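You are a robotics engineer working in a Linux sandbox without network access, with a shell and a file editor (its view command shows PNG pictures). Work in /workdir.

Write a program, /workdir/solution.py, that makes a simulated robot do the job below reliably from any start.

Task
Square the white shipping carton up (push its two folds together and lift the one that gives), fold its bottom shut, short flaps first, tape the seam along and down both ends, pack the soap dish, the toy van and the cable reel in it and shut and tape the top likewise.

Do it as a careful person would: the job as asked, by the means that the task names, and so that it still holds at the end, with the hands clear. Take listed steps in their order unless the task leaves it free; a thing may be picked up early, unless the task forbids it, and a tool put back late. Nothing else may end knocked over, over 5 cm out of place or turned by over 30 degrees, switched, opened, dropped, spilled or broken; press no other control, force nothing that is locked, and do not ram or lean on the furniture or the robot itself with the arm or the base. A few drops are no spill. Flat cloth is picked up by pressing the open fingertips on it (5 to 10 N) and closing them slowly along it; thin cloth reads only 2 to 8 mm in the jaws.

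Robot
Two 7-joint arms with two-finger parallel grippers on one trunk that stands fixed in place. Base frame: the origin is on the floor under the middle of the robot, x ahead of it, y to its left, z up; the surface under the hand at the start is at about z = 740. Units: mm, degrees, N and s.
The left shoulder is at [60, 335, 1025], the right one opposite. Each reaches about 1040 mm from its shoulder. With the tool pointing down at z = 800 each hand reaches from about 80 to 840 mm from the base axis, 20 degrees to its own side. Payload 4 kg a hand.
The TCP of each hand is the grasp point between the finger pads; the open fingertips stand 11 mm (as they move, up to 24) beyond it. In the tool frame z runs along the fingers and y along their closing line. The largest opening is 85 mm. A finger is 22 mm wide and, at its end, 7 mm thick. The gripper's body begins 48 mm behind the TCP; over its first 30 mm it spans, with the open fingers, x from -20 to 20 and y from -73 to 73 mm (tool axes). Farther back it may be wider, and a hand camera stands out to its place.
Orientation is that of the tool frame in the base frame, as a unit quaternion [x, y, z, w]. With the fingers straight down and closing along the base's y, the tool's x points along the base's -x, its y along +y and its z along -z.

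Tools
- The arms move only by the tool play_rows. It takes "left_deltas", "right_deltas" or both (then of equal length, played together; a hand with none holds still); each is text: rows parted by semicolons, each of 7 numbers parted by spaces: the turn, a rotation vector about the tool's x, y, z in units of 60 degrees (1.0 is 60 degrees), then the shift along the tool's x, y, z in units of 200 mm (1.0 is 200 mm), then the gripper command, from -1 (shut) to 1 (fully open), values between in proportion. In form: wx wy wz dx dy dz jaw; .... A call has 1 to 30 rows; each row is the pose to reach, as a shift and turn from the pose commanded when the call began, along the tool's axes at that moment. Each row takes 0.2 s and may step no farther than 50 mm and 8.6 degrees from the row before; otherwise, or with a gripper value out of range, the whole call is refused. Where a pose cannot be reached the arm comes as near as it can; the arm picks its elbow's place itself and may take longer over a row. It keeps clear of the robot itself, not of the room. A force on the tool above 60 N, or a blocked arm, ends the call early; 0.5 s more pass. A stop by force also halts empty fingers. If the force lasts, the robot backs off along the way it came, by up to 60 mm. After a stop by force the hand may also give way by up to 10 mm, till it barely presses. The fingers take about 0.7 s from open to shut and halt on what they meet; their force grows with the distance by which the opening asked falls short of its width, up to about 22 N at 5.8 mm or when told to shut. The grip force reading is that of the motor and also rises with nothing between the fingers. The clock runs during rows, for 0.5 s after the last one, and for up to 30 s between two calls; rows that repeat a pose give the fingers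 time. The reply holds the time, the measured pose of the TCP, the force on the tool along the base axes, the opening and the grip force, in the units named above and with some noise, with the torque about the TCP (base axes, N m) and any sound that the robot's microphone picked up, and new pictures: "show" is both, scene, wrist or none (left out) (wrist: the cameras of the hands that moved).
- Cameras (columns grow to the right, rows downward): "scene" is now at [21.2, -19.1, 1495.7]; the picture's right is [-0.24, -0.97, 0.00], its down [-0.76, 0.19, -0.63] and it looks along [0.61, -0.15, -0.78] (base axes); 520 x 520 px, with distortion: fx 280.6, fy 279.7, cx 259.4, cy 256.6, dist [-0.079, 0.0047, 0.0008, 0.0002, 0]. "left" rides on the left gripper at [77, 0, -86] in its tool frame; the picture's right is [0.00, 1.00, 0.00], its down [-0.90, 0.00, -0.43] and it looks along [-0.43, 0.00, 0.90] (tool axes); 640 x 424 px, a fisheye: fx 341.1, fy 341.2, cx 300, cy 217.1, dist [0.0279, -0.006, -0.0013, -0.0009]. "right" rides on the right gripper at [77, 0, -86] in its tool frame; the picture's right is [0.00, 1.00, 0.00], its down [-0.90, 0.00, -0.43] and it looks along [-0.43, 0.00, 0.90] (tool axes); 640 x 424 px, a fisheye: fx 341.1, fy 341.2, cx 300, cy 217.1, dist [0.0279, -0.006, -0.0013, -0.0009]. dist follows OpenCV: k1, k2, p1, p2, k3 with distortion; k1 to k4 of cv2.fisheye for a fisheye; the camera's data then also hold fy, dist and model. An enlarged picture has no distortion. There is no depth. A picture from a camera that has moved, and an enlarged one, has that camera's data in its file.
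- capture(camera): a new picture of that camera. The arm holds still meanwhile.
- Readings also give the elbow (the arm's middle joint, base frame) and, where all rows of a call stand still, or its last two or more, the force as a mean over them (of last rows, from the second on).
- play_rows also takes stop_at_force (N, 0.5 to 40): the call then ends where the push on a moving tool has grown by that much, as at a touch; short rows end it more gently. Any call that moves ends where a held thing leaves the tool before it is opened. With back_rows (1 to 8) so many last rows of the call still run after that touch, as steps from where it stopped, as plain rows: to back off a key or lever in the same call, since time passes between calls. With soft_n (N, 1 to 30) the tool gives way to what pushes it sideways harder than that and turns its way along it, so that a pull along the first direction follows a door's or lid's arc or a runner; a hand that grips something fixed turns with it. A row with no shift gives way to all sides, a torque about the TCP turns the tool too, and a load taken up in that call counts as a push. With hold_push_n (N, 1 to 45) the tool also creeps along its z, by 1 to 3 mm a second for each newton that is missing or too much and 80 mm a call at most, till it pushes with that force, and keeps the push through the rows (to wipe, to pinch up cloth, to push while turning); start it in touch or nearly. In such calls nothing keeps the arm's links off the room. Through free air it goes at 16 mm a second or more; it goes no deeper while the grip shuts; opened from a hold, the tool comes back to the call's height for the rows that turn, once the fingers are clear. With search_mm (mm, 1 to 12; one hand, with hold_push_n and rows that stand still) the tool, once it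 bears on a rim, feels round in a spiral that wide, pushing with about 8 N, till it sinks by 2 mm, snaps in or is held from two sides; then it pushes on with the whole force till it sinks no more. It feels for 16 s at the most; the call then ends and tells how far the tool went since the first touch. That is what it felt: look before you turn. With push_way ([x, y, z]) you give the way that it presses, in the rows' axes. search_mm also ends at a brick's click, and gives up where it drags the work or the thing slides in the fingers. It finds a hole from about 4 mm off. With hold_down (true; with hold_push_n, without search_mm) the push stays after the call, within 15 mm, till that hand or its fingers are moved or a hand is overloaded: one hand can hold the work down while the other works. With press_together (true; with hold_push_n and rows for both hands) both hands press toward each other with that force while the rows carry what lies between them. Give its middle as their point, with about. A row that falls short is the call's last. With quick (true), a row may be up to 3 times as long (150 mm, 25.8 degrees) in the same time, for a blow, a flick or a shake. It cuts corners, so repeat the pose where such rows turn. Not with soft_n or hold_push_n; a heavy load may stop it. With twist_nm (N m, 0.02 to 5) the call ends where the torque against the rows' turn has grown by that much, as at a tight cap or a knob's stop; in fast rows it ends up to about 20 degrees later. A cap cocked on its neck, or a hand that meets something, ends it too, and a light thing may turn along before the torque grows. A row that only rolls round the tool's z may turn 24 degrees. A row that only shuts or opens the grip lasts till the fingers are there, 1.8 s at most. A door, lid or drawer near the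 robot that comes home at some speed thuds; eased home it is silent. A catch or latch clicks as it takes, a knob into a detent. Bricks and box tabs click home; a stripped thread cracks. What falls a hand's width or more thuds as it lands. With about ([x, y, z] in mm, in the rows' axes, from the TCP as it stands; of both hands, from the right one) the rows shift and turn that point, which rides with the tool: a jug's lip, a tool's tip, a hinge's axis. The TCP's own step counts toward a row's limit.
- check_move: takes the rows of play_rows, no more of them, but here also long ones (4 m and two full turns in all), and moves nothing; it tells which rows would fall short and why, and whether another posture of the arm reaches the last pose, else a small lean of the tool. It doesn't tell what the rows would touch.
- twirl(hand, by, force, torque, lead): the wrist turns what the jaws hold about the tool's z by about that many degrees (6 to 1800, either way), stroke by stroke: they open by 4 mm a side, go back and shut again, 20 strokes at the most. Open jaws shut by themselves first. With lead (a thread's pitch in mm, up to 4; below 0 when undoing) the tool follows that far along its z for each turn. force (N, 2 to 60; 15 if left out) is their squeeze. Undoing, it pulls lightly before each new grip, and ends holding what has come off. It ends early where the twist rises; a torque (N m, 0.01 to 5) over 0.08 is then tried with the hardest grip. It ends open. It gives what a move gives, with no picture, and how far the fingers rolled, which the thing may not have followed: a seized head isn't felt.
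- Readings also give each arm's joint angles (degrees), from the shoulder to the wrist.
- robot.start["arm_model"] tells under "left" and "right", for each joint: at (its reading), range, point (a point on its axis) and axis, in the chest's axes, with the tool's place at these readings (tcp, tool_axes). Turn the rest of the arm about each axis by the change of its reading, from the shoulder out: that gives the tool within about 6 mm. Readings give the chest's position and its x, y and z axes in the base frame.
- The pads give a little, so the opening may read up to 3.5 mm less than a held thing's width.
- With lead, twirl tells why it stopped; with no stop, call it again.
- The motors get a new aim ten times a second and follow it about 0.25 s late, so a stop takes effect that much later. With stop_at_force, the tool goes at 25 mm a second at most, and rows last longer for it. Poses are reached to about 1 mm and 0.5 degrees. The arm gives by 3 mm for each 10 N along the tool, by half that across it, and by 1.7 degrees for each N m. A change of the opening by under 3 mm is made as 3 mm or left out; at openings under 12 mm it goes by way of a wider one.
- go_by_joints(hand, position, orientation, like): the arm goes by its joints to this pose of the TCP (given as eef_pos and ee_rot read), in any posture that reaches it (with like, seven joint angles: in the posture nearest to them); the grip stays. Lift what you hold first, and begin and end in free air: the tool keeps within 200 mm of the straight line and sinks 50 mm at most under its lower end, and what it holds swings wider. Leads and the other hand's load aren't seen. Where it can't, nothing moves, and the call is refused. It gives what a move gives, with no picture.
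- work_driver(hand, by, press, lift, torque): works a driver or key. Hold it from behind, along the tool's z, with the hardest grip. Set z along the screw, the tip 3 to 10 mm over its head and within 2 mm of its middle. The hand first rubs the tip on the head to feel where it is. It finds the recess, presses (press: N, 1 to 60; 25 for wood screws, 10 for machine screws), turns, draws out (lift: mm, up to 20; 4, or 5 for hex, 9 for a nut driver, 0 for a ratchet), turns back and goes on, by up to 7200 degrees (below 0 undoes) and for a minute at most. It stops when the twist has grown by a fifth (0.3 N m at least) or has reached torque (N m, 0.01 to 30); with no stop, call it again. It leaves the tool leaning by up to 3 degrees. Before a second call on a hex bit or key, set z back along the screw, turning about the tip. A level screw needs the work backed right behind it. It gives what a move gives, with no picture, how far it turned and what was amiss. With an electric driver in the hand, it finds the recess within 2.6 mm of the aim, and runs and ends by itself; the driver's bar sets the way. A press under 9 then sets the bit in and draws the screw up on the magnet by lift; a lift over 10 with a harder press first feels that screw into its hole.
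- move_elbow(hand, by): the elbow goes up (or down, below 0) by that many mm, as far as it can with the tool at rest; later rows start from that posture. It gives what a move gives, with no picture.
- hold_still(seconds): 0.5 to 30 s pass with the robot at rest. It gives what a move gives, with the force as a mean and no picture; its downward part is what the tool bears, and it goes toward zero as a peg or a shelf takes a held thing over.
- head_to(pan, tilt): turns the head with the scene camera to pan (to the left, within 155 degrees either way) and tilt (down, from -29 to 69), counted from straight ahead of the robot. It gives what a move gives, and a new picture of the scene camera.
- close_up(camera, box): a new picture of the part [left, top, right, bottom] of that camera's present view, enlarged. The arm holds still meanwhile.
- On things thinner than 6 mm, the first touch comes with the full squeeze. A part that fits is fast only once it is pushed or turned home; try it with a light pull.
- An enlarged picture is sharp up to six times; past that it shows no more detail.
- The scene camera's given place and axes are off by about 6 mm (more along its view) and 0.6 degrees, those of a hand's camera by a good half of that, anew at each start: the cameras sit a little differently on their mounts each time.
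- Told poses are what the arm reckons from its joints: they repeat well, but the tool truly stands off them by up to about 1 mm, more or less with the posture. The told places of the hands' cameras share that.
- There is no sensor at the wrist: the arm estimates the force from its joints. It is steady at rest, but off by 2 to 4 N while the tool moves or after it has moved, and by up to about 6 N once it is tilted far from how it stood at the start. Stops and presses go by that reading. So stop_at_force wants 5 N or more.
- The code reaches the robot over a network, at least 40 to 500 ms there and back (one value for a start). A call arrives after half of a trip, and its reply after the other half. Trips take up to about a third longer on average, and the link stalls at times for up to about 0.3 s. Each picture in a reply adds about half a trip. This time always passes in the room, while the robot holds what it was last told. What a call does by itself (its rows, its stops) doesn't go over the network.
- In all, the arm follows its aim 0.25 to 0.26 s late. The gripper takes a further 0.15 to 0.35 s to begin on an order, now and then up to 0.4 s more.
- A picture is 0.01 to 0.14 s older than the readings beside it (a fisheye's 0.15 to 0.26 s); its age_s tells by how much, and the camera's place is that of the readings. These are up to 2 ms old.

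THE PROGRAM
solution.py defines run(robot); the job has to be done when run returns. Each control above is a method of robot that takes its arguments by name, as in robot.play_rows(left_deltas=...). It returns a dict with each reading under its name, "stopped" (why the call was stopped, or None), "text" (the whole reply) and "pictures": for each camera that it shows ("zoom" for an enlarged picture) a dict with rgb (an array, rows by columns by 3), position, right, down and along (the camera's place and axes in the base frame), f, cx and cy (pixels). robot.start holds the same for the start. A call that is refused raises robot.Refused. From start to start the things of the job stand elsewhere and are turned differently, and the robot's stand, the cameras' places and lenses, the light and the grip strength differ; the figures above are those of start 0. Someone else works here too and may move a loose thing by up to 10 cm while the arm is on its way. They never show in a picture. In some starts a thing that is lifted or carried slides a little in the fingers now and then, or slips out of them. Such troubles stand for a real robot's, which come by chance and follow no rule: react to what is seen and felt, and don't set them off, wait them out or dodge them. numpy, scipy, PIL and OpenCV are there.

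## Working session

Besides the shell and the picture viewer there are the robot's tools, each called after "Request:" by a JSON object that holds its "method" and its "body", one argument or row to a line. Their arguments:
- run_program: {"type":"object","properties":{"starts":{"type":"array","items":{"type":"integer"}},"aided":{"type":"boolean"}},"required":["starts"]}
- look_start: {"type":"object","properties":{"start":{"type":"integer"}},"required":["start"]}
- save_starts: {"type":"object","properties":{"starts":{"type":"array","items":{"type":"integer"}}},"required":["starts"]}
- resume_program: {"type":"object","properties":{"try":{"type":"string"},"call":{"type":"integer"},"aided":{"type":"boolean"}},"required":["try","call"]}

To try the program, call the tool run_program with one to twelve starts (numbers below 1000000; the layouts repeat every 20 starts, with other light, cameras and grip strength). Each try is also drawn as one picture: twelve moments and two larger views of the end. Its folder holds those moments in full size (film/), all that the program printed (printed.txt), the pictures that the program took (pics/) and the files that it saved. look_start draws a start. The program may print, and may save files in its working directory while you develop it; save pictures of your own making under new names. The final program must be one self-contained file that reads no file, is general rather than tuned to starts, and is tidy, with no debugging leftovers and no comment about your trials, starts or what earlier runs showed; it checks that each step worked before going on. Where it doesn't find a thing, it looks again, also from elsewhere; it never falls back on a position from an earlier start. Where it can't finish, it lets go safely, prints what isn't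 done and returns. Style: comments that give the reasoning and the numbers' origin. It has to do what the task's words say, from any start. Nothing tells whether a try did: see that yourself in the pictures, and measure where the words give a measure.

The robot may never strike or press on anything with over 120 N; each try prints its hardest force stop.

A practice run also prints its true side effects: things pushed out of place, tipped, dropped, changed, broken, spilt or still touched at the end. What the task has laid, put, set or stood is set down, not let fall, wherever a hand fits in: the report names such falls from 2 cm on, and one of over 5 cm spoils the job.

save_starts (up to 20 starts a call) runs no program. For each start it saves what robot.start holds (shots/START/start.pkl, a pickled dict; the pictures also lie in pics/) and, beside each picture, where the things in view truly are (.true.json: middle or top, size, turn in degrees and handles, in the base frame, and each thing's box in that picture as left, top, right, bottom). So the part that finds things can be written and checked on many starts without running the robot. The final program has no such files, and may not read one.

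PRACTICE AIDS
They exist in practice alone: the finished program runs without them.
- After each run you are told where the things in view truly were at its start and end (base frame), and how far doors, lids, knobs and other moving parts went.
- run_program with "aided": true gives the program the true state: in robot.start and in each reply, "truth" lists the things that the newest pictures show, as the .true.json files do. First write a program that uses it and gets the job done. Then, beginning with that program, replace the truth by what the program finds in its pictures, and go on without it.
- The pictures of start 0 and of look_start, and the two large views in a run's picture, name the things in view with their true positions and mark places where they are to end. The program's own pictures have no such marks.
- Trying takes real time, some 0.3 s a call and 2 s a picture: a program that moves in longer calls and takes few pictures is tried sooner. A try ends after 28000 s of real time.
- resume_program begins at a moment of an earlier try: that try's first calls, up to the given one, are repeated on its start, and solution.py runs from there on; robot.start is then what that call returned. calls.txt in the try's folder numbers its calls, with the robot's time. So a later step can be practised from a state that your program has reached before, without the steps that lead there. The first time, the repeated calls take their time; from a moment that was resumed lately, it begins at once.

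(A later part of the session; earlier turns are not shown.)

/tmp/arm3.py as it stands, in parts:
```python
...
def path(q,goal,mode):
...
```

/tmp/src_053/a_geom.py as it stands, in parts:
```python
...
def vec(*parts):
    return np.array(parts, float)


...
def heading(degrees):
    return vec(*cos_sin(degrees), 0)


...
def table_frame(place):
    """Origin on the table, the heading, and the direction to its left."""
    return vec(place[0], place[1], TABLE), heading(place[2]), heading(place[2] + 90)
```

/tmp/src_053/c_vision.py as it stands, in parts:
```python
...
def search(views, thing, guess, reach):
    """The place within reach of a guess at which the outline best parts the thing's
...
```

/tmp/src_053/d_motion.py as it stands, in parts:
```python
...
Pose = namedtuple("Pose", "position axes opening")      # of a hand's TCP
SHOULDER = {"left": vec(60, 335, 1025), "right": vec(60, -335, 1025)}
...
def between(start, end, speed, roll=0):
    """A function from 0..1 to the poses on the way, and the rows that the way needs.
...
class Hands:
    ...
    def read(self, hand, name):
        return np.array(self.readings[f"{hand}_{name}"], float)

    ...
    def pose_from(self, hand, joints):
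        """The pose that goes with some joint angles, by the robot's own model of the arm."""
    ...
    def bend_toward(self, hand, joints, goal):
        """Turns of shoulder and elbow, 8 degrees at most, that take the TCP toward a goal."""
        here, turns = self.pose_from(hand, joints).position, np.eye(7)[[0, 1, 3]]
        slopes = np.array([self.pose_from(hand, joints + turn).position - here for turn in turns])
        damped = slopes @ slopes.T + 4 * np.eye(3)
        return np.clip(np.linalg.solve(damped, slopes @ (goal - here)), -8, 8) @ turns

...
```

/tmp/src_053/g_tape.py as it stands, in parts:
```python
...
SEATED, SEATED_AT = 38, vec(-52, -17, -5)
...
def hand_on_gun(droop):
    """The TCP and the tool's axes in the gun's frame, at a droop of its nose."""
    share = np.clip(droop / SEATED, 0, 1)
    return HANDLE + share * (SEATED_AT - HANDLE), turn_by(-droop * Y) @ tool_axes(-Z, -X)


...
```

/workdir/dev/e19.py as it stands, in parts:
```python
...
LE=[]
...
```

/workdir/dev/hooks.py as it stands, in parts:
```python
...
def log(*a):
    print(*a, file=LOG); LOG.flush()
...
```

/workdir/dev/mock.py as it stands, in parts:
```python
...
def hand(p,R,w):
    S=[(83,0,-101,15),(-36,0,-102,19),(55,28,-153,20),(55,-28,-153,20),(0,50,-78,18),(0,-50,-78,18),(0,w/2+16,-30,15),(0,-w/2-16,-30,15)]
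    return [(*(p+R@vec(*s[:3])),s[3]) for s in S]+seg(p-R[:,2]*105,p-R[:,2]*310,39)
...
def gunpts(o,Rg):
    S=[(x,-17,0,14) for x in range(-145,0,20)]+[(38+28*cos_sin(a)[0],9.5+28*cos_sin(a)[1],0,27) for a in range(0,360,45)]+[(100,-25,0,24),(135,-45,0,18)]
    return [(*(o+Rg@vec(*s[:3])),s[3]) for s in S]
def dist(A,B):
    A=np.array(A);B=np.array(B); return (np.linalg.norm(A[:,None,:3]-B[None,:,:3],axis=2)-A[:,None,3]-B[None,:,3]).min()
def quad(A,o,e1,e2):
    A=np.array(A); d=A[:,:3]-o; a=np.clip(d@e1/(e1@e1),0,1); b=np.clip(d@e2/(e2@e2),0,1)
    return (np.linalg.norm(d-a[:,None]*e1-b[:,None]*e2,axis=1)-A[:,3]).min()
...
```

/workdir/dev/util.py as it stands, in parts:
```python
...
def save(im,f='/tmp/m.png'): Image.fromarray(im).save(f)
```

View /tmp/m.png

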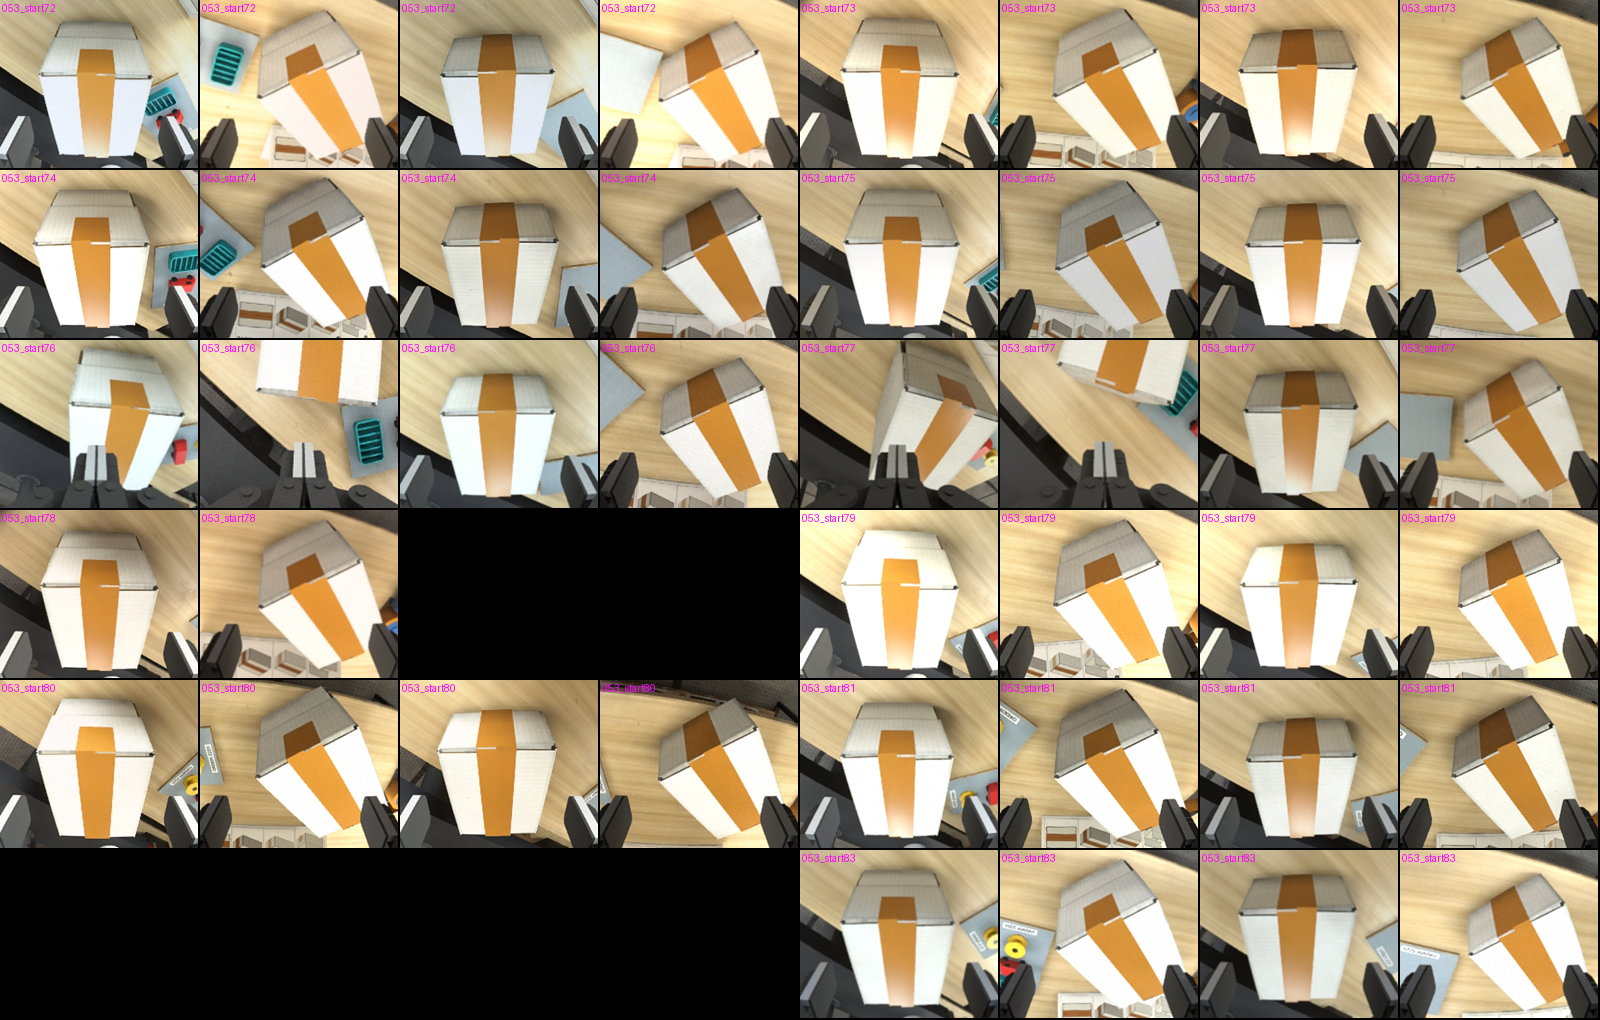

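```bash
cd /workdir && ls runs/053_start78 | head -30; ls runs/053_start78/film; python3 - <<'E'
from PIL import Image
import glob
ims=[]
for r in ('053_start78','053_start82'):
    fs=sorted(glob.glob(f'runs/{r}/pics/*scene.png'))
    print(fs[-3:])
    ims.append(Image.open(fs[-1]).resize((780,780)))
W=Image.new('RGB',(1560,780))
for k,i in enumerate(ims): W.paste(i,(780*k,0))
W.save('/tmp/m.png')
E
grep -n "TROUBLE\|LOC" runs/053_start82/log.txt | tail -32 | cut -c1-260
```

```text
calls.txt
film
film.png
loc001.pkl
loc002.pkl
loc003.pkl
loc004.pkl
loc005.pkl
loc006.pkl
loc007.pkl
loc008.pkl
loc009.pkl
loc010.pkl
loc011.pkl
loc012.pkl
loc013.pkl
loc014.pkl
loc015.pkl
loc016.pkl
loc017.pkl
loc018.pkl
loc019.pkl
loc020.pkl
loc021.pkl
loc022.pkl
loc023.pkl
loc024.pkl
loc025.pkl
loc026.pkl
loc027.pkl
00_0s.png
01_51s.png
02_130s.png
03_228s.png
04_405s.png
05_637s.png
06_769s.png
07_908s.png
08_1040s.png
09_1128s.png
10_1169s.png
11_1257s.png
['runs/053_start78/pics/527_scene.png', 'runs/053_start78/pics/541_scene.png', 'runs/053_start78/pics/543_scene.png']
['runs/053_start82/pics/305_scene.png', 'runs/053_start82/pics/321_scene.png', 'runs/053_start82/pics/323_scene.png']
52:  LOC 13 Box 121.5 0 0 2 guess [455 105 90] seen [455.9 108.0 90.8] 0.67
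58:  LOC 14 Box 121.5 90 0 2 guess [455 105 90] seen [454.2 106.6 89.1] 0.62
63:  LOC 15 Box 121.5 90 0 2 guess [390 60 42] seen [389.1 63.5 42.0] 0.58
73:  LOC 16 tape gun 1 guess [409 524 8] seen [412.1 535.5 7.5] 0.99
81:  LOC 17 tape gun 1 guess [0 0 20 0] seen [13.8 -0.3 2.1 -20.6] 0.91
89:  LOC 18 tape gun 1 guess [0 0 20 0] seen [13.4 -0.2 38.8 -22.3] 0.88
92:  LOC 19 Box 121.5 90 50 1 guess [390 60 42] seen [384.9 63.4 42.8] 0.90
159:!! TROUBLE 153 attempt:1649 tape:1397 put_back:1253 unwind:636 stopped (left hand): the held thing left the tool; the commanded pose is now the measured one
179:  LOC 20 tape gun 1 guess [470 380 0] seen [367.4 154.0 46.9 0.0 0.0] 0.84
182:  LOC 21 tape gun 1 guess [367 154 47 0 0] seen [370.3 158.0 46.3 0.0 0.0] 0.75
184:!! TROUBLE 179 take_handle:1101 travel:660 go:1695 go:582 stopped in row 12 (left hand): the force on the tool passed its limit at 77 N (the readings are from after the stop); the commanded pose is now the measured one
192:  LOC 22 tape gun 1 guess [470 380 0] seen [364.0 158.7 42.2 0.0 0.0] 0.85
195:  LOC 23 tape gun 1 guess [364 159 42 0 0] seen [367.5 162.8 41.8 0.0 0.0] 0.86
197:!! TROUBLE 192 take_handle:1101 travel:660 go:1695 go:582 stopped in row 12 (left hand): the force on the tool passed its limit at 76 N (the readings are from after the stop); the commanded pose is now the measured one
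209:  LOC 24 tape gun 1 guess [470 380 0] seen [363.9 158.8 42.2 0.0 0.0] 0.86
212:  LOC 25 tape gun 1 guess [364 159 42 0 0] seen [367.4 163.1 41.8 0.0 0.0] 0.86
214:!! TROUBLE 209 take_handle:1101 travel:660 go:1695 go:582 stopped in row 12 (left hand): the force on the tool passed its limit at 79 N (the readings are from after the stop); the commanded pose is now the measured one
222:  LOC 26 tape gun 1 guess [470 380 0] seen [363.9 158.7 42.0 0.0 0.0] 0.86
225:  LOC 27 tape gun 1 guess [364 159 42 0 0] seen [367.5 163.0 41.8 0.0 0.0] 0.86
227:!! TROUBLE 222 take_handle:1101 travel:660 go:1695 go:582 stopped in row 12 (left hand): the force on the tool passed its limit at 76 N (the readings are from after the stop); the commanded pose is now the measured one
235:  LOC 28 tape gun 1 guess [470 380 0] seen [363.6 158.7 42.2 0.0 0.0] 0.85
238:  LOC 29 tape gun 1 guess [364 159 42 0 0] seen [367.7 162.9 41.8 0.0 0.0] 0.86
240:!! TROUBLE 235 take_handle:1101 travel:660 go:1695 go:582 stopped in row 12 (left hand): the force on the tool passed its limit at 116 N (the readings are from after the stop); the commanded pose is now the measured one
252:  LOC 30 tape gun 1 guess [470 380 0] seen [363.4 160.0 40.3 0.0 0.0] 0.88
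255:  LOC 31 tape gun 1 guess [363 160 40 0 0] seen [366.8 163.9 39.5 0.0 0.0] 0.82
257:!! TROUBLE 252 take_handle:1101 travel:660 go:1695 go:582 stopped in row 11 (left hand): the force on the tool passed its limit at 78 N (the readings are from after the stop); the commanded pose is now the measured one
270:  LOC 32 tape gun 1 guess [470 380 0] seen [360.3 166.5 37.9 0.0 0.0] 0.89
273:  LOC 33 tape gun 1 guess [360 167 38 0 0] seen [364.0 170.6 37.6 0.0 0.0] 0.89
275:!! TROUBLE 270 take_handle:1101 travel:660 go:1695 go:582 stopped in row 11 (left hand): the force on the tool passed its limit at 99 N (the readings are from after the stop); the commanded pose is now the measured one
289:  LOC 34 tape gun 1 guess [470 380 0] seen [360.1 166.5 37.9 0.0 0.0] 0.88
292:  LOC 35 tape gun 1 guess [360 166 38 0 0] seen [363.7 170.7 37.7 0.0 0.0] 0.88
294:!! TROUBLE 287 take_handle:1101 travel:660 go:1695 go:582 stopped in row 11 (left hand): the force on the tool passed its limit at 88 N (the readings are from after the stop); the commanded pose is now the measured one
```

View /tmp/m.png

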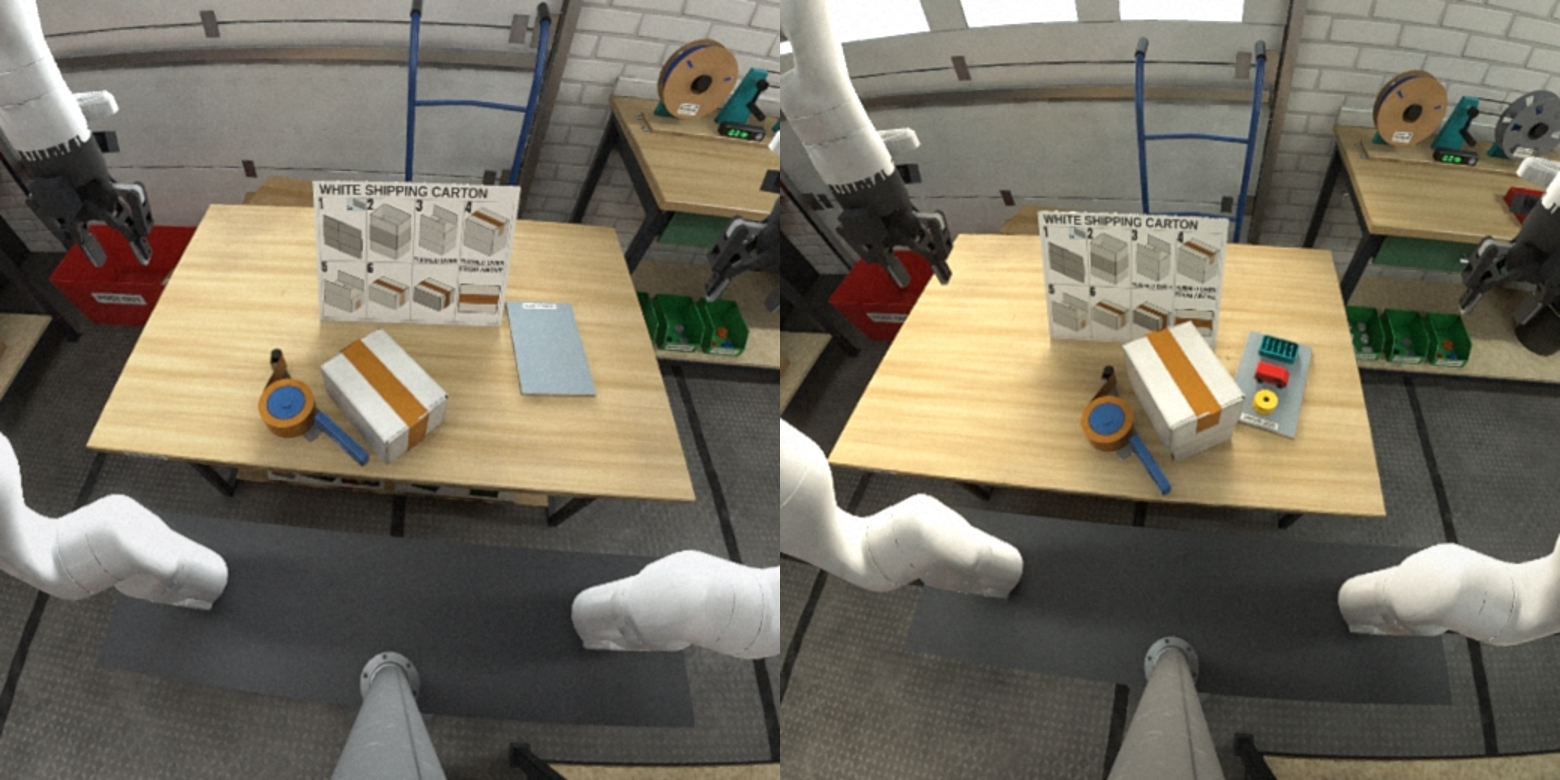

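```bash
cd /workdir && cat > dev/e20.py <<'E'
import sys; sys.path.insert(0,'/workdir/dev')
exec(open('/workdir/dev/e19.py').read().split("if __name__")[0])
P=[]
for f in sorted(glob.glob('/workdir/runs/05[03]_*/log.txt')):
    fq=sq=None; n=int(re.search(r'start(\d+)',f)[1])
    for l in open(f):
        m=re.match(r'\d+ t\d+ (\w+) \| L p\[(.*?)\].*? q\[(.*?)\]',l)
        if not m: continue
        q=vec(*map(float,m[3].split())); p=vec(*map(float,m[2].split()))
        if m[1]=='fetch': fq,fp=q,p
        if m[1]=='lay_strip': sq,sp=q,p
        if m[1]=='unwind' and fq is not None and sq is not None: P.append((n,fq,fp,sq,sp)); fq=sq=None
if __name__=='__main__':
    for n,fq,fp,sq,sp in P: print(n,'fetch',fq.astype(int),fp.astype(int),'end',sq.astype(int),sp.astype(int))
E
python3 dev/e20.py; ls runs/053_start75 | grep -v "loc\|state"; cat runs/053_start75/printed.txt | head -20; sed -n 1,60p dev/mock.py | cut -c1-220
```

```text
60 fetch [-36  34 -54 101  30  62 141] [479 332 922] end [116 -45  86  91   4  49  21] [ 575  195 1176]
60 fetch [-18  26 -25 101  12  57 158] [481 332 923] end [ 122  -33  114   98  150  -48 -125] [ 578  196 1107]
61 fetch [ -10   16    7  113   -2   52 -156] [404 426 922] end [115 -45  85  92   4  50  20] [ 569  196 1175]
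61 fetch [ -11   16    6  112   -2   52 -157] [408 425 923] end [ -45   25  -43   98  132  -54 -111] [ 568  197 1109]
63 fetch [  -6   20   16  107   -7   54 -162] [434 452 922] end [108 -47  79  95  10  51  15] [ 551  232 1174]
63 fetch [  -5   21   18  106   -8   55 -162] [443 453 922] end [ 115  -33  110  100  151  -48 -125] [ 563  222 1106]
64 fetch [ -16   14   -1  116    0   51 -151] [388 417 922] end [110 -36  91  93 -10  54  31] [ 541  200 1176]
64 fetch [ -16   14   -2  116    1   50 -152] [388 415 922] end [119 -66  69 100  42  53  -8] [ 552  198 1108]
65 fetch [ -10   23    9  102   -4   55 -139] [462 446 923] end [110 -42  87  91  -1  53  25] [ 564  230 1178]
65 fetch [ -23   24  -10  102    5   56 -147] [462 446 922] end [  2  20  27  97 113 -78 -99] [ 572  222 1110]
66 fetch [-50  32 -70 112  35  61 152] [410 342 922] end [119 -32 105  89 -21  55  41] [ 575  189 1178]
66 fetch [-49  33 -69 111  35  61 152] [419 340 922] end [ -18   19   -4   98  118  -66 -102] [ 568  196 1105]
67 fetch [  -6   23   19  103   -9   56 -160] [452 471 923] end [115 -45  84  91   6  51  19] [ 566  196 1178]
67 fetch [  -7   23   18  103   -8   56 -161] [454 471 922] end [ 118  -33  110  100  152  -46 -126] [ 569  198 1110]
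68 fetch [-42  31 -58 106  30  60 152] [447 342 922] end [114 -48  80  94  10  47  15] [ 565  194 1178]
68 fetch [-25  23 -31 107  14  55 168] [449 342 922] end [ 119  -32  111   99  152  -48 -126] [ 564  198 1109]
69 fetch [  -4   19   11  109   -4   53 -160] [432 411 922] end [112 -44  83  93   4  50  20] [ 557  200 1178]
69 fetch [  -3   19   12  109   -5   53 -160] [434 410 922] end [ 118  -33  110  100  152  -46 -126] [ 568  196 1109]
70 fetch [   9   15    8  114   -2   51 -156] [413 312 922] end [114 -40  89  92  -2  49  24] [ 566  193 1175]
70 fetch [   8   16    6  114   -2   52 -156] [415 313 923] end [ 120  -32  114   99  150  -48 -124] [ 569  198 1107]
71 fetch [ -15   18   10  111   -4   52 -158] [404 472 922] end [112 -41  87  94  -2  47  23] [ 566  195 1175]
71 fetch [ -15   18    9  110   -4   53 -159] [405 471 923] end [ -42   24  -38   98  130  -56 -110] [ 571  198 1108]
72 fetch [ -12   14   11  117   -4   51 -160] [377 448 922] end [106 -49  75  97  13  50  11] [ 539  234 1177]
72 fetch [  -7   14   16  116   -5   51 -159] [379 448 922] end [ 111  -32  108  104  148  -46 -122] [ 552  221 1108]
73 fetch [-29  22 -43 112  18  54 164] [418 306 923] end [118 -30 106  88 -23  58  42] [ 567  194 1178]
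73 fetch [-26  21 -38 111  16  53 166] [421 306 923] end [ -46   25  -46   98  134  -53 -113] [ 569  198 1109]
74 fetch [ -17   20   16  107   -7   54 -160] [404 522 922] end [109 -48  79  94  11  50  14] [ 559  232 1177]
74 fetch [ -19   20   14  107   -6   54 -161] [406 524 922] end [ -42   21  -30   99  127  -61 -107] [ 561  236 1108]
75 fetch [-30  25 -31 103  15  56 160] [467 380 922] end [115 -50  78  94  14  48  12] [ 566  194 1177]
75 fetch [-26  25 -26 102  12  56 163] [470 380 922] end [ 121  -30  119  101  141  -49 -116] [ 568  198 1106]
76 fetch [-60  50 -95 117  51  77 130] [380 360 922] end [113 -35  94  94 -14  50  35] [ 556  187 1176]
76 fetch [-60  33 -78 118  37  61 148] [379 360 922] end [122 -94  80  88  33  60   1] [600 242 962]
76 fetch [-61  32 -78 118  37  61 148] [377 360 922] end [ 13  18  37 103 110 -78 -95] [ 547  196 1108]
77 fetch [ -18   20   14  107   -6   54 -138] [409 518 922] end [107 -47  81  93   7  52  18] [ 560  255 1175]
77 fetch [ -27   20    1  106    0   54 -144] [411 517 922] end [ -3  17  27 103 112 -77 -95] [ 551  261 1109]
78 fetch [-26  22 -35 109  14  54 168] [433 321 923] end [111 -47  79  95  10  48  15] [ 554  207 1177]
78 fetch [-24  22 -33 109  14  54 167] [438 319 922] end [120 -61  76  97  32  51   1] [ 567  194 1108]
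79 fetch [-34  17 -34 116  12  51 159] [393 364 922] end [108 -38  87  95  -7  52  28] [ 535  209 1175]
79 fetch [-24  15 -22 116   6  50 165] [393 365 922] end [ 115  -32  108  103  151  -46 -126] [ 548  196 1108]
80 fetch [-37  34 -55 101  31  62 140] [478 332 922] end [ 10  20  30  85 -66  83  68] [ 586  183 1177]
80 fetch [-38  35 -57 101  32  63 139] [478 332 923] end [ -21   22  -11   93  125  -66 -109] [ 580  199 1106]
81 fetch [ -11   16    6  113   -2   52 -157] [405 426 922] end [115 -36  96  90 -12  53  33] [ 565  193 1177]
81 fetch [ -10   16    8  113   -2   52 -157] [405 426 922] end [ 126  -28  124   96  145  -54 -120] [ 570  197 1108]
82 fetch [ -28   17    3  112   -1   52 -156] [374 513 923] end [111 -38  90  94  -9  51  30] [ 548  196 1176]
83 fetch [  -4   20   19  108   -8   54 -161] [431 452 922] end [111 -49  78  94  13  50  13] [ 561  220 1176]
83 fetch [  -4   20   19  107   -8   54 -161] [434 453 922] end [ 114  -31  111  102  148  -47 -123] [ 564  220 1109]
calls.txt
film
film.png
log.txt
pics
printed.txt
solution.py
Trouble: stopped in row 14 (left hand): the held thing left the tool; the commanded pose is now the measured one
END t1177
"""kinematic mock: python errors, joint limits, clearances. usage: mock.py start..."""
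import os,sys,re,pickle,collections; sys.path.insert(0,'/workdir/dev')
import lib0; from lay import truth
import numpy as np, glob
src=''.join(open(f).read() for f in sorted(glob.glob('/workdir/src/?_*.py')))
exec(src.replace('raise Trouble(f"{control}','raise  Trouble(f"{control}').replace('raise Trouble(','str('))
np.set_printoptions(precision=0,suppress=True,linewidth=200)
def seg(a,b,r,n=8): return [(*(a+(b-a)*t),r) for t in np.linspace(0,1,n)]
def hand(p,R,w):
    S=[(83,0,-101,15),(-36,0,-102,19),(55,28,-153,20),(55,-28,-153,20),(0,50,-78,18),(0,-50,-78,18),(0,w/2+16,-30,15),(0,-w/2-16,-30,15)]
    return [(*(p+R@vec(*s[:3])),s[3]) for s in S]+seg(p-R[:,2]*105,p-R[:,2]*310,39)
def fingers(p,R,w): return [(*(p+R@vec(0,s*(w/2+5),z)),9) for s in(-1,1) for z in (fingertip(w)-9,-5)]
def gunpts(o,Rg):
    S=[(x,-17,0,14) for x in range(-145,0,20)]+[(38+28*cos_sin(a)[0],9.5+28*cos_sin(a)[1],0,27) for a in range(0,360,45)]+[(100,-25,0,24),(135,-45,0,18)]
    return [(*(o+Rg@vec(*s[:3])),s[3]) for s in S]
def dist(A,B):
    A=np.array(A);B=np.array(B); return (np.linalg.norm(A[:,None,:3]-B[None,:,:3],axis=2)-A[:,None,3]-B[None,:,3]).min()
def quad(A,o,e1,e2):
    A=np.array(A); d=A[:,:3]-o; a=np.clip(d@e1/(e1@e1),0,1); b=np.clip(d@e2/(e2@e2),0,1)
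    return (np.linalg.norm(d-a[:,None]*e1-b[:,None]*e2,axis=1)-A[:,3]).min()
class Mock:
    class Refused(Exception): pass
    def __init__(s,n):
        s.start=pickle.load(open(f'/workdir/shots/{n}/start.pkl','rb')); s.T={**truth((n+20)%40),**truth(n)}
        s.arm={h:lib0.Arm(s.start,h) for h in HANDS}; s.q={h:s.arm[h].q0.copy() for h in HANDS}
        s.cmd={h:(np.array(s.start[h+'_eef_pos']),Rotation.from_quat(s.start[h+'_ee_rot']).as_matrix(),85) for h in HANDS}
        s.t=0; s.calls=0; s.worst={}; s.step=''; s.job=None; s.pts={h:s.arm[h].fk(s.q[h])[2] for h in HANDS}
    def reply(s,text=''):
        s.calls+=1; r=dict(stopped=None,text=text,time=s.t,pictures=s.start['pictures'])
        for h in HANDS:
            p,R,w=s.cmd[h]; r.update({h+'_eef_pos':p,h+'_ee_rot':Rotation.from_matrix(R).as_quat(),h+'_grip_width':w or 22,h+'_force':[0,0,0],h+'_moment':[0,0,0],h+'_elbow':s.pts[h][3],h+'_joint angles':s.q[h]})
        return r
    def note(s,k,v,lim):
        if v<lim:
            f=sys._getframe(1); 
            while f.f_code.co_name not in('go',): f=f.f_back
            key=(s.step,k); 
            if v<s.worst.get(key,(999,))[0]: s.worst[key]=(round(v),f.f_back.f_code.co_name,f.f_back.f_back.f_code.co_name,f.f_back.f_back.f_back.f_code.co_name,*(str(s.cmd[h][0])+str(s.q[h]) for h in HANDS if h in k or 
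    def check(s):
        H={h:hand(*s.cmd[h]) for h in HANDS}; F={h:fingers(*s.cmd[h]) for h in HANDS}
        A={h:seg(s.pts[h][1],s.pts[h][3],48,10)+seg(s.pts[h][3],s.pts[h][5],44,8) for h in HANDS}; G=[]
        if 'left' in s.job.hands.laden and s.cmd['left'][0][2]>900:
            p,R,_=s.cmd['left']; Rg=R@hand_on_gun(38)[1].T; G=gunpts(p-Rg@SEATED_AT,Rg)
        s.note('armarm',dist(H['left']+A['left']+G,H['right']+A['right']),25)
        if G: s.note('gun-fingers',dist(G,F['right']),15); s.note('gun-ownarm',dist(G,A['left']),15)
        l=s.T.get('carton leaflet'); al=H['left']+H['right']+F['left']+F['right']+G+A['left']+A['right']
        if l:
            d=heading(l['yaw']); n=np.cross(Z,d); n*=-np.sign(n[0]); c=vec(*l['centre'][:2],740)
            s.note('leaflet',min(quad(al,c-d*210+n*96*k,d*420,-n*96*k+Z*265) for k in(1,-1)),25)
        if 'left' not in s.job.hands.laden and 'tape' not in s.step:
            g=s.T.get('blue tape gun')
            if g: s.note('gun',dist(H['left']+F['left'],gunpts(vec(*g['centre']),turn_by(Z*g['yaw']))),12)
        s.note('table',min(a[2]-a[3] for a in H['left']+H['right'])-740,20)
        c=s.job.carton
        if isinstance(c.shape,Box) and 'turn' not in s.step and 'move' not in s.step:
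            o,u,n=c.frame(); body=H['left']+H['right']; m=999
            for out,span,half,hinge,ang in((u,n*SIDE,END,SHORT_HINGE,c.shape.short),(n,u*END,SIDE,LONG_HINGE,c.shape.long)):
                for k in(1,-1):
                    m=min(m,quad(body,o+k*out*half-span+Z*hinge,2*span,-Z*100)); cc,ss=cos_sin(ang)
                    if not('flaps' in s.step and (('short' in s.step)==(out is u))): m=min(m,quad(body,o+k*out*half-span+Z*hinge,2*span,70*(Z*cc-k*out*ss)))
```

```bash
cd /workdir && cat > dev/e21.py <<'E'
import sys; sys.path.insert(0,'/workdir/dev')
exec(open('/workdir/dev/e20.py').read().split("if __name__=='__main__':\n    for n,fq")[0])
spot=vec(*eval(sys.argv[1])); J7=float(sys.argv[2])
def ev(p,R,q,n):
    Rg=R@hand_on_gun(38)[1].T; G=gunpts(p-Rg@SEATED_AT,Rg); pts=arm.fk(q)[2]
    A=seg(pts[1],pts[3],48,10)+seg(pts[3],pts[5],44,8); al=G+hand(p,R,22)+A; m=999
    for k,l in LE:
        if n is not None and k!=n%20: continue
        d=heading(l['yaw']); nn=np.cross(Z,d); nn*=-np.sign(nn[0]); c=vec(*l['centre'][:2],740)
        m=min(m,min(quad(al,c-d*210+nn*96*k,d*420,-nn*96*k+Z*265) for k in(1,-1)))
    o,u,v=table_frame(vec(420,130,49)); a=np.array(al); d=a[:,:3]-o-Z*87.5
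    cart=(np.linalg.norm(np.maximum(abs(d@np.column_stack([u,v,Z]))-(104,74,87.5),0),axis=1)-a[:,3]).min()
    com=p+Rg@(vec(38,9.5,0)-SEATED_AT)
    return vec(min(g[2]-g[3] for g in G)-740,m,cart,np.linalg.norm(p-R[:,2]*310-SHOULDER['left']),dist(G,A),com[0],com[1],-com[1],-com[2]+740,(175-abs(q[[0,2,4,6]])).min(),145-q[3],117-abs(q[5]))
print('low leaf cart wrist ownarm comx comy -comy -comz jlim j4 j6')
allb=[];allc=[]
for n,fq,fp,q,sp in P:
    p,R,_,_=arm.fk(q); a=Pose(p,R,0); up=a._replace(position=vec(*p[:2],max(p[2],1170))); E=[];errs=0
    way=[a,up,a._replace(position=vec(*spot[:2],up.position[2])),a._replace(position=spot)]
    for s,e in zip(way,way[1:]):
        f,c=between(s,e,100)
        for k in range(c):
            t=f((k+1)/c); q,err=arm.ik(t.position,t.axes,q); errs=max(errs,np.max(err))
    goal=fq.copy(); goal[6]=np.clip(goal[6],-J7,J7)
    count=int(abs(q-goal).max()/12)+1; bend=0; E=[ev(t.position,t.axes,q,None)]
    for j in np.linspace(q,goal,count+1)[1:]:
        bend=bend+h.bend_toward('left',j+bend,spot); Q=h.pose_from('left',j+bend); E.append(ev(Q.position,Q.axes,j+bend,None))
    q=j+bend; p,R,_,_=arm.fk(fq); g=Pose(vec(*p[:2],max(spot[2],0)),R,0); f,c=between(Q,g,100,fq[6]-q[6]); F=[]
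    for k in range(c):
        t=f((k+1)/c); q,err=arm.ik(t.position,t.axes,q); F.append(ev(t.position,t.axes,q,n)); errs=max(errs,np.max(err))
    b=np.min(E,axis=0); c=np.min(F,axis=0); allb.append(b); allc.append(c)
    if len(sys.argv)>3: print(n,count,'%.0f'%errs,b.astype(int),c[:4].astype(int),(j+bend).astype(int))
print('min',np.min(allb,axis=0).astype(int),np.min(allc,axis=0).astype(int)); print('med',np.median(allb,axis=0).astype(int))
E
time python3 dev/e21.py "(470,470,1020)" 180 v
```

```text
low leaf cart wrist ownarm comx comy -comy -comz jlim j4 j6
60 12 0 [  80   71  133  423  200  328  423 -560 -362   34   32   48] [147 999 121 477] [-53  18 -54 100  30  62 141]
60 22 0 [  81   75  111  290  199  418  392 -560 -299   10    7   45] [147 999 120 473] [-36  10 -25 101  12  57 158]
61 17 0 [  81   30   84  421  170  328  347 -496 -407   19   32   46] [148 100 147 461] [ -13    8    7  104   -2   52 -156]
61 13 0 [  80   44  107  277  199  421  399 -496 -265   18    7   39] [150 110 153 455] [ -14    6    6  107   -2   52 -157]
63 17 0 [  80   28   92  422  178  339  349 -509 -402   13   32   49] [150 999 195 482] [  -7    9   16  103   -7   54 -162]
63 15 0 [  81   39   75  285  199  421  390 -509 -356    9    6   48] [149 999 200 483] [  -6    7   18  104   -8   55 -162]
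64 17 0 [  81   34   66  438  178  345  367 -486 -368   24   35   48] [149  99 113 455] [ -20    8   -1  105    0   51 -151]
64 15 0 [  81   34   96  363  121  259  311 -487 -419   23   21   34] [150  98 116 452] [ -20    8   -2  105    1   50 -152]
65 16 0 [  80   37   72  437  178  342  366 -475 -357   36   35   50] [150 999 176 494] [ -12   10    9  102   -4   55 -139]
65 14 0 [  80   50  111  262  192  421  398 -475 -259   28    3   16] [147 999 159 489] [ -26    8  -10  104    5   56 -147]
66 15 0 [  81   36  137  460  200  350  428 -560 -330   23   39   47] [150 999  78 461] [-66  22 -70 102  35  61 152]
66 19 0 [  71   53  129  284  199  422  430 -558 -292   23    8   26] [150 999  81 456] [-66  18 -69 103  35  61 152]
67 17 0 [  80   28   95  427  177  330  346 -508 -428   15   33   47] [149  96 215 494] [  -5   10   19  102   -9   56 -160]
67 15 0 [  80   39   79  285  199  420  392 -507 -360    8    6   48] [148 102 218 491] [  -6    8   18  103   -8   56 -161]
68 12 0 [  80   44  131  407  200  324  420 -560 -378   23   29   47] [150 101 108 469] [-57  18 -58 101  30  60 152]
68 23 0 [  80   49  115  289  199  419  396 -559 -294    7    7   46] [147 107 102 464] [-41  10 -31 103  14  55 168]
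69 17 0 [  80   29   84  424  173  334  355 -503 -399   15   32   48] [148 157 149 468] [ -10    9   11  104   -4   53 -160]
69 15 0 [  80   40   79  286  199  420  391 -504 -356    8    6   48] [149 158 147 463] [ -10    6   12  105   -5   53 -160]
70 17 0 [  80   30   67  430  185  353  361 -495 -368   19   34   51] [150 158  33 454] [ -12    8    8  105   -2   51 -156]
70 14 0 [  80   45   83  284  199  420  392 -495 -359   11    6   46] [146 166  17 449] [ -14    6    6  106   -2   52 -156]
71 17 0 [  81   29   67  430  187  353  361 -501 -370   17   34   51] [149 999 203 464] [ -11    8   10  104   -4   52 -158]
71 13 0 [  81   42  107  275  199  420  400 -500 -267   16    6   37] [149 999 199 461] [ -13    6    9  106   -4   53 -159]
72 16 0 [  81   29   85  415  175  338  346 -504 -388   15   31   49] [147  45 172 454] [ -10    8   11  105   -4   51 -160]
72 15 0 [  81   39   75  284  199  422  387 -503 -348   10    6   49] [150  54 175 450] [  -6    6   16  106   -5   51 -159]
73 13 0 [  81   41  138  457  200  361  429 -557 -323   11   39   46] [148 140  55 458] [-51  12 -43 103  18  54 164]
73 22 0 [  72   51  128  285  199  420  429 -558 -287    9    8   40] [151 136  66 453] [-48  10 -38 104  16  53 166]
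74 17 0 [  80   28   89  420  178  338  353 -507 -399   15   32   50] [150 122 224 472] [  -7    9   16  103   -7   54 -160]
74 13 0 [  81   41  107  272  199  422  401 -506 -269   14    5   37] [150 128 226 466] [  -9    7   14  105   -6   54 -161]
75 11 0 [  80   43  132  414  200  336  417 -561 -370   15   31   45] [137 211 156 472] [-40  17 -31 102  15  56 160]
75 22 0 [  81   63  109  288  199  421  394 -559 -300   12    7   44] [150 202 155 474] [-37  10 -26 102  12  56 163]
76 17 0 [  80   47  136  454  200  332  428 -562 -350   45   38   40] [148 111  85 446] [-73  41 -95 100  51  77 130]
76 14 0 [ 142   39  123  295   58  247  381 -544 -369   27    9   24] [148 114  82 443] [-73  25 -78 103  37  61 148]
76 18 0 [  71   60  130  279  191  421  432 -556 -293   27    7   16] [149 119  91 441] [-74  20 -78 105  37  61 148]
77 15 0 [  81   38   68  429  177  343  361 -477 -356   37   34   51] [150 134 211 472] [  -8    9   14  103   -6   54 -138]
77 13 0 [  80   49  112  256  193  426  398 -475 -261   31    2   18] [150 147 206 466] [ -18    7    1  105    0   54 -144]
78 11 0 [  80   34  131  414  200  346  422 -558 -363    7   31   49] [149  97  79 460] [-45  14 -35 103  14  54 168]
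78 12 0 [  82   35  135  385  188  326  399 -557 -400    8   25   36] [148  99  80 461] [-43  14 -33 103  14  54 167]
79 11 0 [  81   63  136  440  200  355  425 -558 -329   16   36   48] [149 206 114 451] [-46  10 -34 104  12  51 159]
79 23 0 [  81   68  111  287  199  419  393 -559 -301    7    7   47] [151 193 107 447] [-37   7 -22 106   6  50 165]
80 8 0 [  79   71  139  470  194  413  434 -543 -251   35   44   18] [149 999 127 477] [-53  18 -55 100  31  62 140]
80 19 0 [  70   87  132  286  199  416  433 -559 -287   36    8   27] [148 999 124 472] [-55  16 -57 101  32  63 139]
81 18 0 [  81   30   65  436  182  347  361 -497 -386   18   35   49] [148 101 148 462] [ -14    8    6  104   -2   52 -157]
81 14 0 [  80   44   73  274  199  418  391 -497 -366   17    4   42] [148 112 155 454] [ -12    6    8  106   -2   52 -157]
82 18 0 [  81   31   66  431  176  338  359 -495 -392   19   34   48] [148  77 217 460] [ -16    8    3  104   -1   52 -156]
83 17 0 [  80   28   91  415  181  326  346 -509 -432   14   31   48] [149 999 193 474] [  -5    9   19  103   -8   54 -161]
83 15 0 [  81   38   76  284  199  422  390 -508 -348   11    6   49] [151 999 199 478] [  -5    7   19  104   -8   54 -161]
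min [  70   28   65  256   58  247  311 -562 -432    7    2   16] [ 137   45   17  441  168  440  302 -569 -258    4   38   29]
med [  80   40  107  396  199  354  392 -508 -357   16   27   47]
real	0m3.117s
user	0m3.269s
sys	0m0.048s
```

```bash
cd /workdir && for s in "(470,470,1020)" "(460,490,1030)" "(450,490,1040)" "(470,500,1020)" "(450,470,1050)"; do for j in 0 100 180; do echo "$s $j: $(python3 dev/e21.py "$s" $j | tail -2 | tr '\n' ' ')"; done; done; python3 - <<'E'
import sys; sys.path.insert(0,'/workdir/dev')
exec(open('/workdir/dev/e19.py').read().split("if __name__")[0])
print([(n,np.round(l['centre'][:2]),l['yaw']) for n,l in LE])
E
```

```text
(470,470,1020) 0: min [  59  104  102  256   69  197  353 -512 -360    7    2   16] [  64   77  -18  420  123  344  300 -569 -237   11   34    4] med [  77  173  116  402  199  342  408 -470 -311   70   28   47] 
(470,470,1020) 100: min [  69   77   68  256   86  227  355 -563 -369    7    2   16] [ 102   70   17  430  160  440  302 -569 -250    8   36   24] med [  80  101  106  402  196  345  401 -444 -330   70   28   47] 
(470,470,1020) 180: min [  70   28   65  256   58  247  311 -562 -432    7    2   16] [ 137   45   17  441  168  440  302 -569 -258    4   38   29] med [  80   40  107  396  199  354  392 -508 -357   16   27   47] 
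(460,490,1030) 0: min [  57  121  120  253   65  180  367 -531 -380    6    1   15] [  63   83  -18  422  123  341  302 -569 -247   10   34    4] med [  85  187  134  411  194  332  425 -488 -322   72   30   43] 
(460,490,1030) 100: min [  79   81   85  253   76  216  353 -583 -374    6    1   15] [ 114   79   17  432  160  433  302 -569 -261    8   37   23] med [  90  112  122  411  193  335  420 -470 -347   71   30   43] 
(460,490,1030) 180: min [  81   42   86  253   48  241  309 -582 -472    6    1   15] [ 136   59   17  444  168  440  302 -569 -271    3   37   29] med [  90   62  126  400  199  341  411 -532 -373   16   28   43] 
(450,490,1040) 0: min [  62  134  121  247   61  184  365 -533 -367    6    0   14] [  68   87  -18  416  123  332  302 -569 -258    8   33    3] med [  92  199  136  413  192  329  428 -490 -318   73   31   42] 
(450,490,1040) 100: min [  88   91   83  247   84  219  358 -583 -371    6    0   14] [ 124   85   18  428  161  424  302 -569 -275    7   36   23] med [ 100  122  118  413  193  330  421 -474 -342   72   31   42] 
(450,490,1040) 180: min [  91   55   80  247   56  239  315 -582 -460    6    0   14] [ 147   70   18  439  169  440  302 -569 -284    3   36   28] med [ 100   74  129  407  199  339  412 -532 -371   16   29   42] 
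(470,500,1020) 0: min [  53  115  124  263   69  175  370 -535 -388    5    3   15] [  59   79  -18  427  123  344  302 -569 -236   12   35    5] med [  80  178  139  406  193  328  424 -495 -331   72   29   42] 
(470,500,1020) 100: min [  70   69   97  263   55  214  342 -593 -384    5    3   15] [ 107   74   17  434  160  440  302 -570 -248    9   37   24] med [  80  103  128  406  194  337  419 -470 -356   72   29   42] 
(470,500,1020) 180: min [  71   32  101  263   29  240  294 -592 -515    5    3   15] [ 137   49   17  434  168  440  302 -569 -257    4   37   29] med [  80   53  134  392  199  342  414 -543 -385   15   27   42] 
(450,470,1050) 0: min [  66  127  105  242   61  194  348 -516 -359    8    0   14] [  72   89  -18  416  122  337  300 -569 -271    7   33    3] med [  99  200  124  414  197  337  414 -470 -313   73   31   44] 
(450,470,1050) 100: min [  97   98   61  242  102  224  361 -563 -373    8    0   14] [ 134   85   22  427  161  429  302 -569 -291    6   35   22] med [ 110  125   96  414  196  345  402 -444 -329   72   31   44] 
(450,470,1050) 180: min [ 100   56   64  242   84  245  323 -562 -413    7    0   14] [ 166   72   22  440  169  440  302 -569 -297    3   37   27] med [ 110   68  112  412  199  349  394 -509 -344   16   30   44] 
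[(1, array([765., 146.]), -83.0), (2, array([696., 157.]), -90.0), (4, array([692.,  93.]), -92.0), (7, array([729., 163.]), -89.0), (8, array([750.,  50.]), -90.0), (9, array([771., 103.]), -97.0), (10, array([786.,  23.]), -89.0), (12, array([712., 254.]), -91.0), (13, array([783.,  90.]), -91.0), (14, array([721., 148.]), -90.0), (15, array([800.,  12.]), -98.0), (16, array([684.,  45.]), -89.0), (17, array([708.,  77.]), -92.0), (18, array([738.,  22.]), -87.0), (19, array([752.,  -8.]), -70.0)]
```

```bash
cd /workdir && sed -e "s/bend=bend+h.bend_toward('left',j+bend,spot)/bend=bend+bt(j+bend)/" dev/e21.py > dev/e22.py && python3 - <<'E'
s=open('/workdir/dev/e22.py').read()
s=s.replace("print('low leaf","""OFF=(vec(38,9.5,0)-SEATED_AT)@hand_on_gun(38)[1]; K=float(os.environ.get('K',1)); OFF=OFF*K
def pt(j): Q=h.pose_from('left',j); return Q.position+Q.axes@OFF
def bt(j):
    here,turns=pt(j),np.eye(7)[[0,1,3]]; sl=np.array([pt(j+t)-here for t in turns])
    return np.clip(np.linalg.solve(sl@sl.T+4*np.eye(3),sl@(spot-here)),-8,8)@turns
print('low leaf""")
s=s.replace("way=[a,up,a._replace(position=vec(*spot[:2],up.position[2])),a._replace(position=spot)]","s0=spot-R@OFF; way=[a,up,a._replace(position=vec(*s0[:2],up.position[2])),a._replace(position=s0)]")
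s=s.replace("max(spot[2],0)","1080")
open('/workdir/dev/e22.py','w').write(s)
E
for s in "(440,460,960)" "(420,470,970)" "(440,480,980)"; do for j in 0 100 180; do echo "$s $j: $(python3 dev/e22.py "$s" $j | tail -2 | tr '\n' ' ')"; done; done;  for s in "(450,470,1000)"; do for j in 0 100 180; do echo "$s $j: $(K=.5 python3 dev/e22.py "$s" $j | tail -2 | tr '\n' ' ')"; done; done
```

```text
(440,460,960) 0: min [  51  115  129  107   70  231  383 -574 -393    5  -32   14] [  59   95  -18  148  119  327  302 -569 -288    7    3    3] med [  90  161  145  424  199  349  435 -461 -344   70   33   42] 
(440,460,960) 100: min [  66  112   69  106   21  281  395 -551 -384    5  -46   14] [  82  115   42  162  120  414  302 -569 -288    3    3    3] med [  90  163   96  383  199  354  438 -466 -341   70   26   42] 
(440,460,960) 180: min [  56  110   87  105   15  276  398 -553 -388    5  -47   14] [  72  115   43  155  100  397  302 -569 -293    3    3    3] med [  91  120  114  367  170  361  440 -469 -337   16   23   42] 
(420,470,970) 0: min [  59  131  141  107   70  226  392 -577 -383    5  -32   14] [  67   99  -18  149  118  308  302 -569 -288    6    3    3] med [ 100  179  155  425  199  336  443 -471 -341   72   33   39] 
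(420,470,970) 100: min [  57  134   78  106   19  271  400 -572 -381    5  -44   14] [  73  115   43  156  122  396  302 -569 -288    3    3    5] med [ 100  179  104  375  199  342  447 -472 -340   72   24   39] 
(420,470,970) 180: min [  50  132  104  105   15  264  407 -574 -385    5  -46   14] [  65  115   43  151  109  397  302 -569 -295    3    3    3] med [ 101  142  121  355  151  349  449 -475 -333   16   20   39] 
(440,480,980) 0: min [  62  117  145  106   65  227  383 -582 -433    5  -33   12] [  71   97  -17  148  127  314  302 -569 -288    6    3    3] med [ 110  172  165  434  199  337  449 -480 -369   71   35   37] 
(440,480,980) 100: min [  93  121   94  106   22  277  403 -577 -404    5  -47   12] [ 106  115   43  166   68  408  302 -569 -290    3    3    3] med [ 110  163  114  390  199  346  450 -484 -368   71   27   37] 
(440,480,980) 180: min [  79  117  116  105    7  281  387 -579 -418    5  -47   12] [  93  115   43  156   91  394  302 -569 -297    3    3    3] med [ 111  129  136  370  170  354  451 -486 -359   15   23   37] 
(450,470,1000) 0: min [  62  127  126  106   69  211  377 -596 -379    6  -37   15] [  70   96  -18  145  128  337  302 -576 -294    7    3    3] med [  95  170  134  421  199  342  428 -478 -330   71   32   43] 
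(450,470,1000) 100: min [  86  109   82  105   20  261  383 -567 -378    6  -45   15] [ 103  104   43  158  121  406  302 -569 -291    3    3    3] med [  95  133  105  414  198  347  432 -500 -344   71   31   43] 
(450,470,1000) 180: min [  83   76   90  104    9  269  358 -556 -398    6  -44   15] [  99  100   43  145  106  370  302 -569 -295    3    3    3] med [  95   87  127  401  199  354  429 -494 -357   16   28   43] 
```

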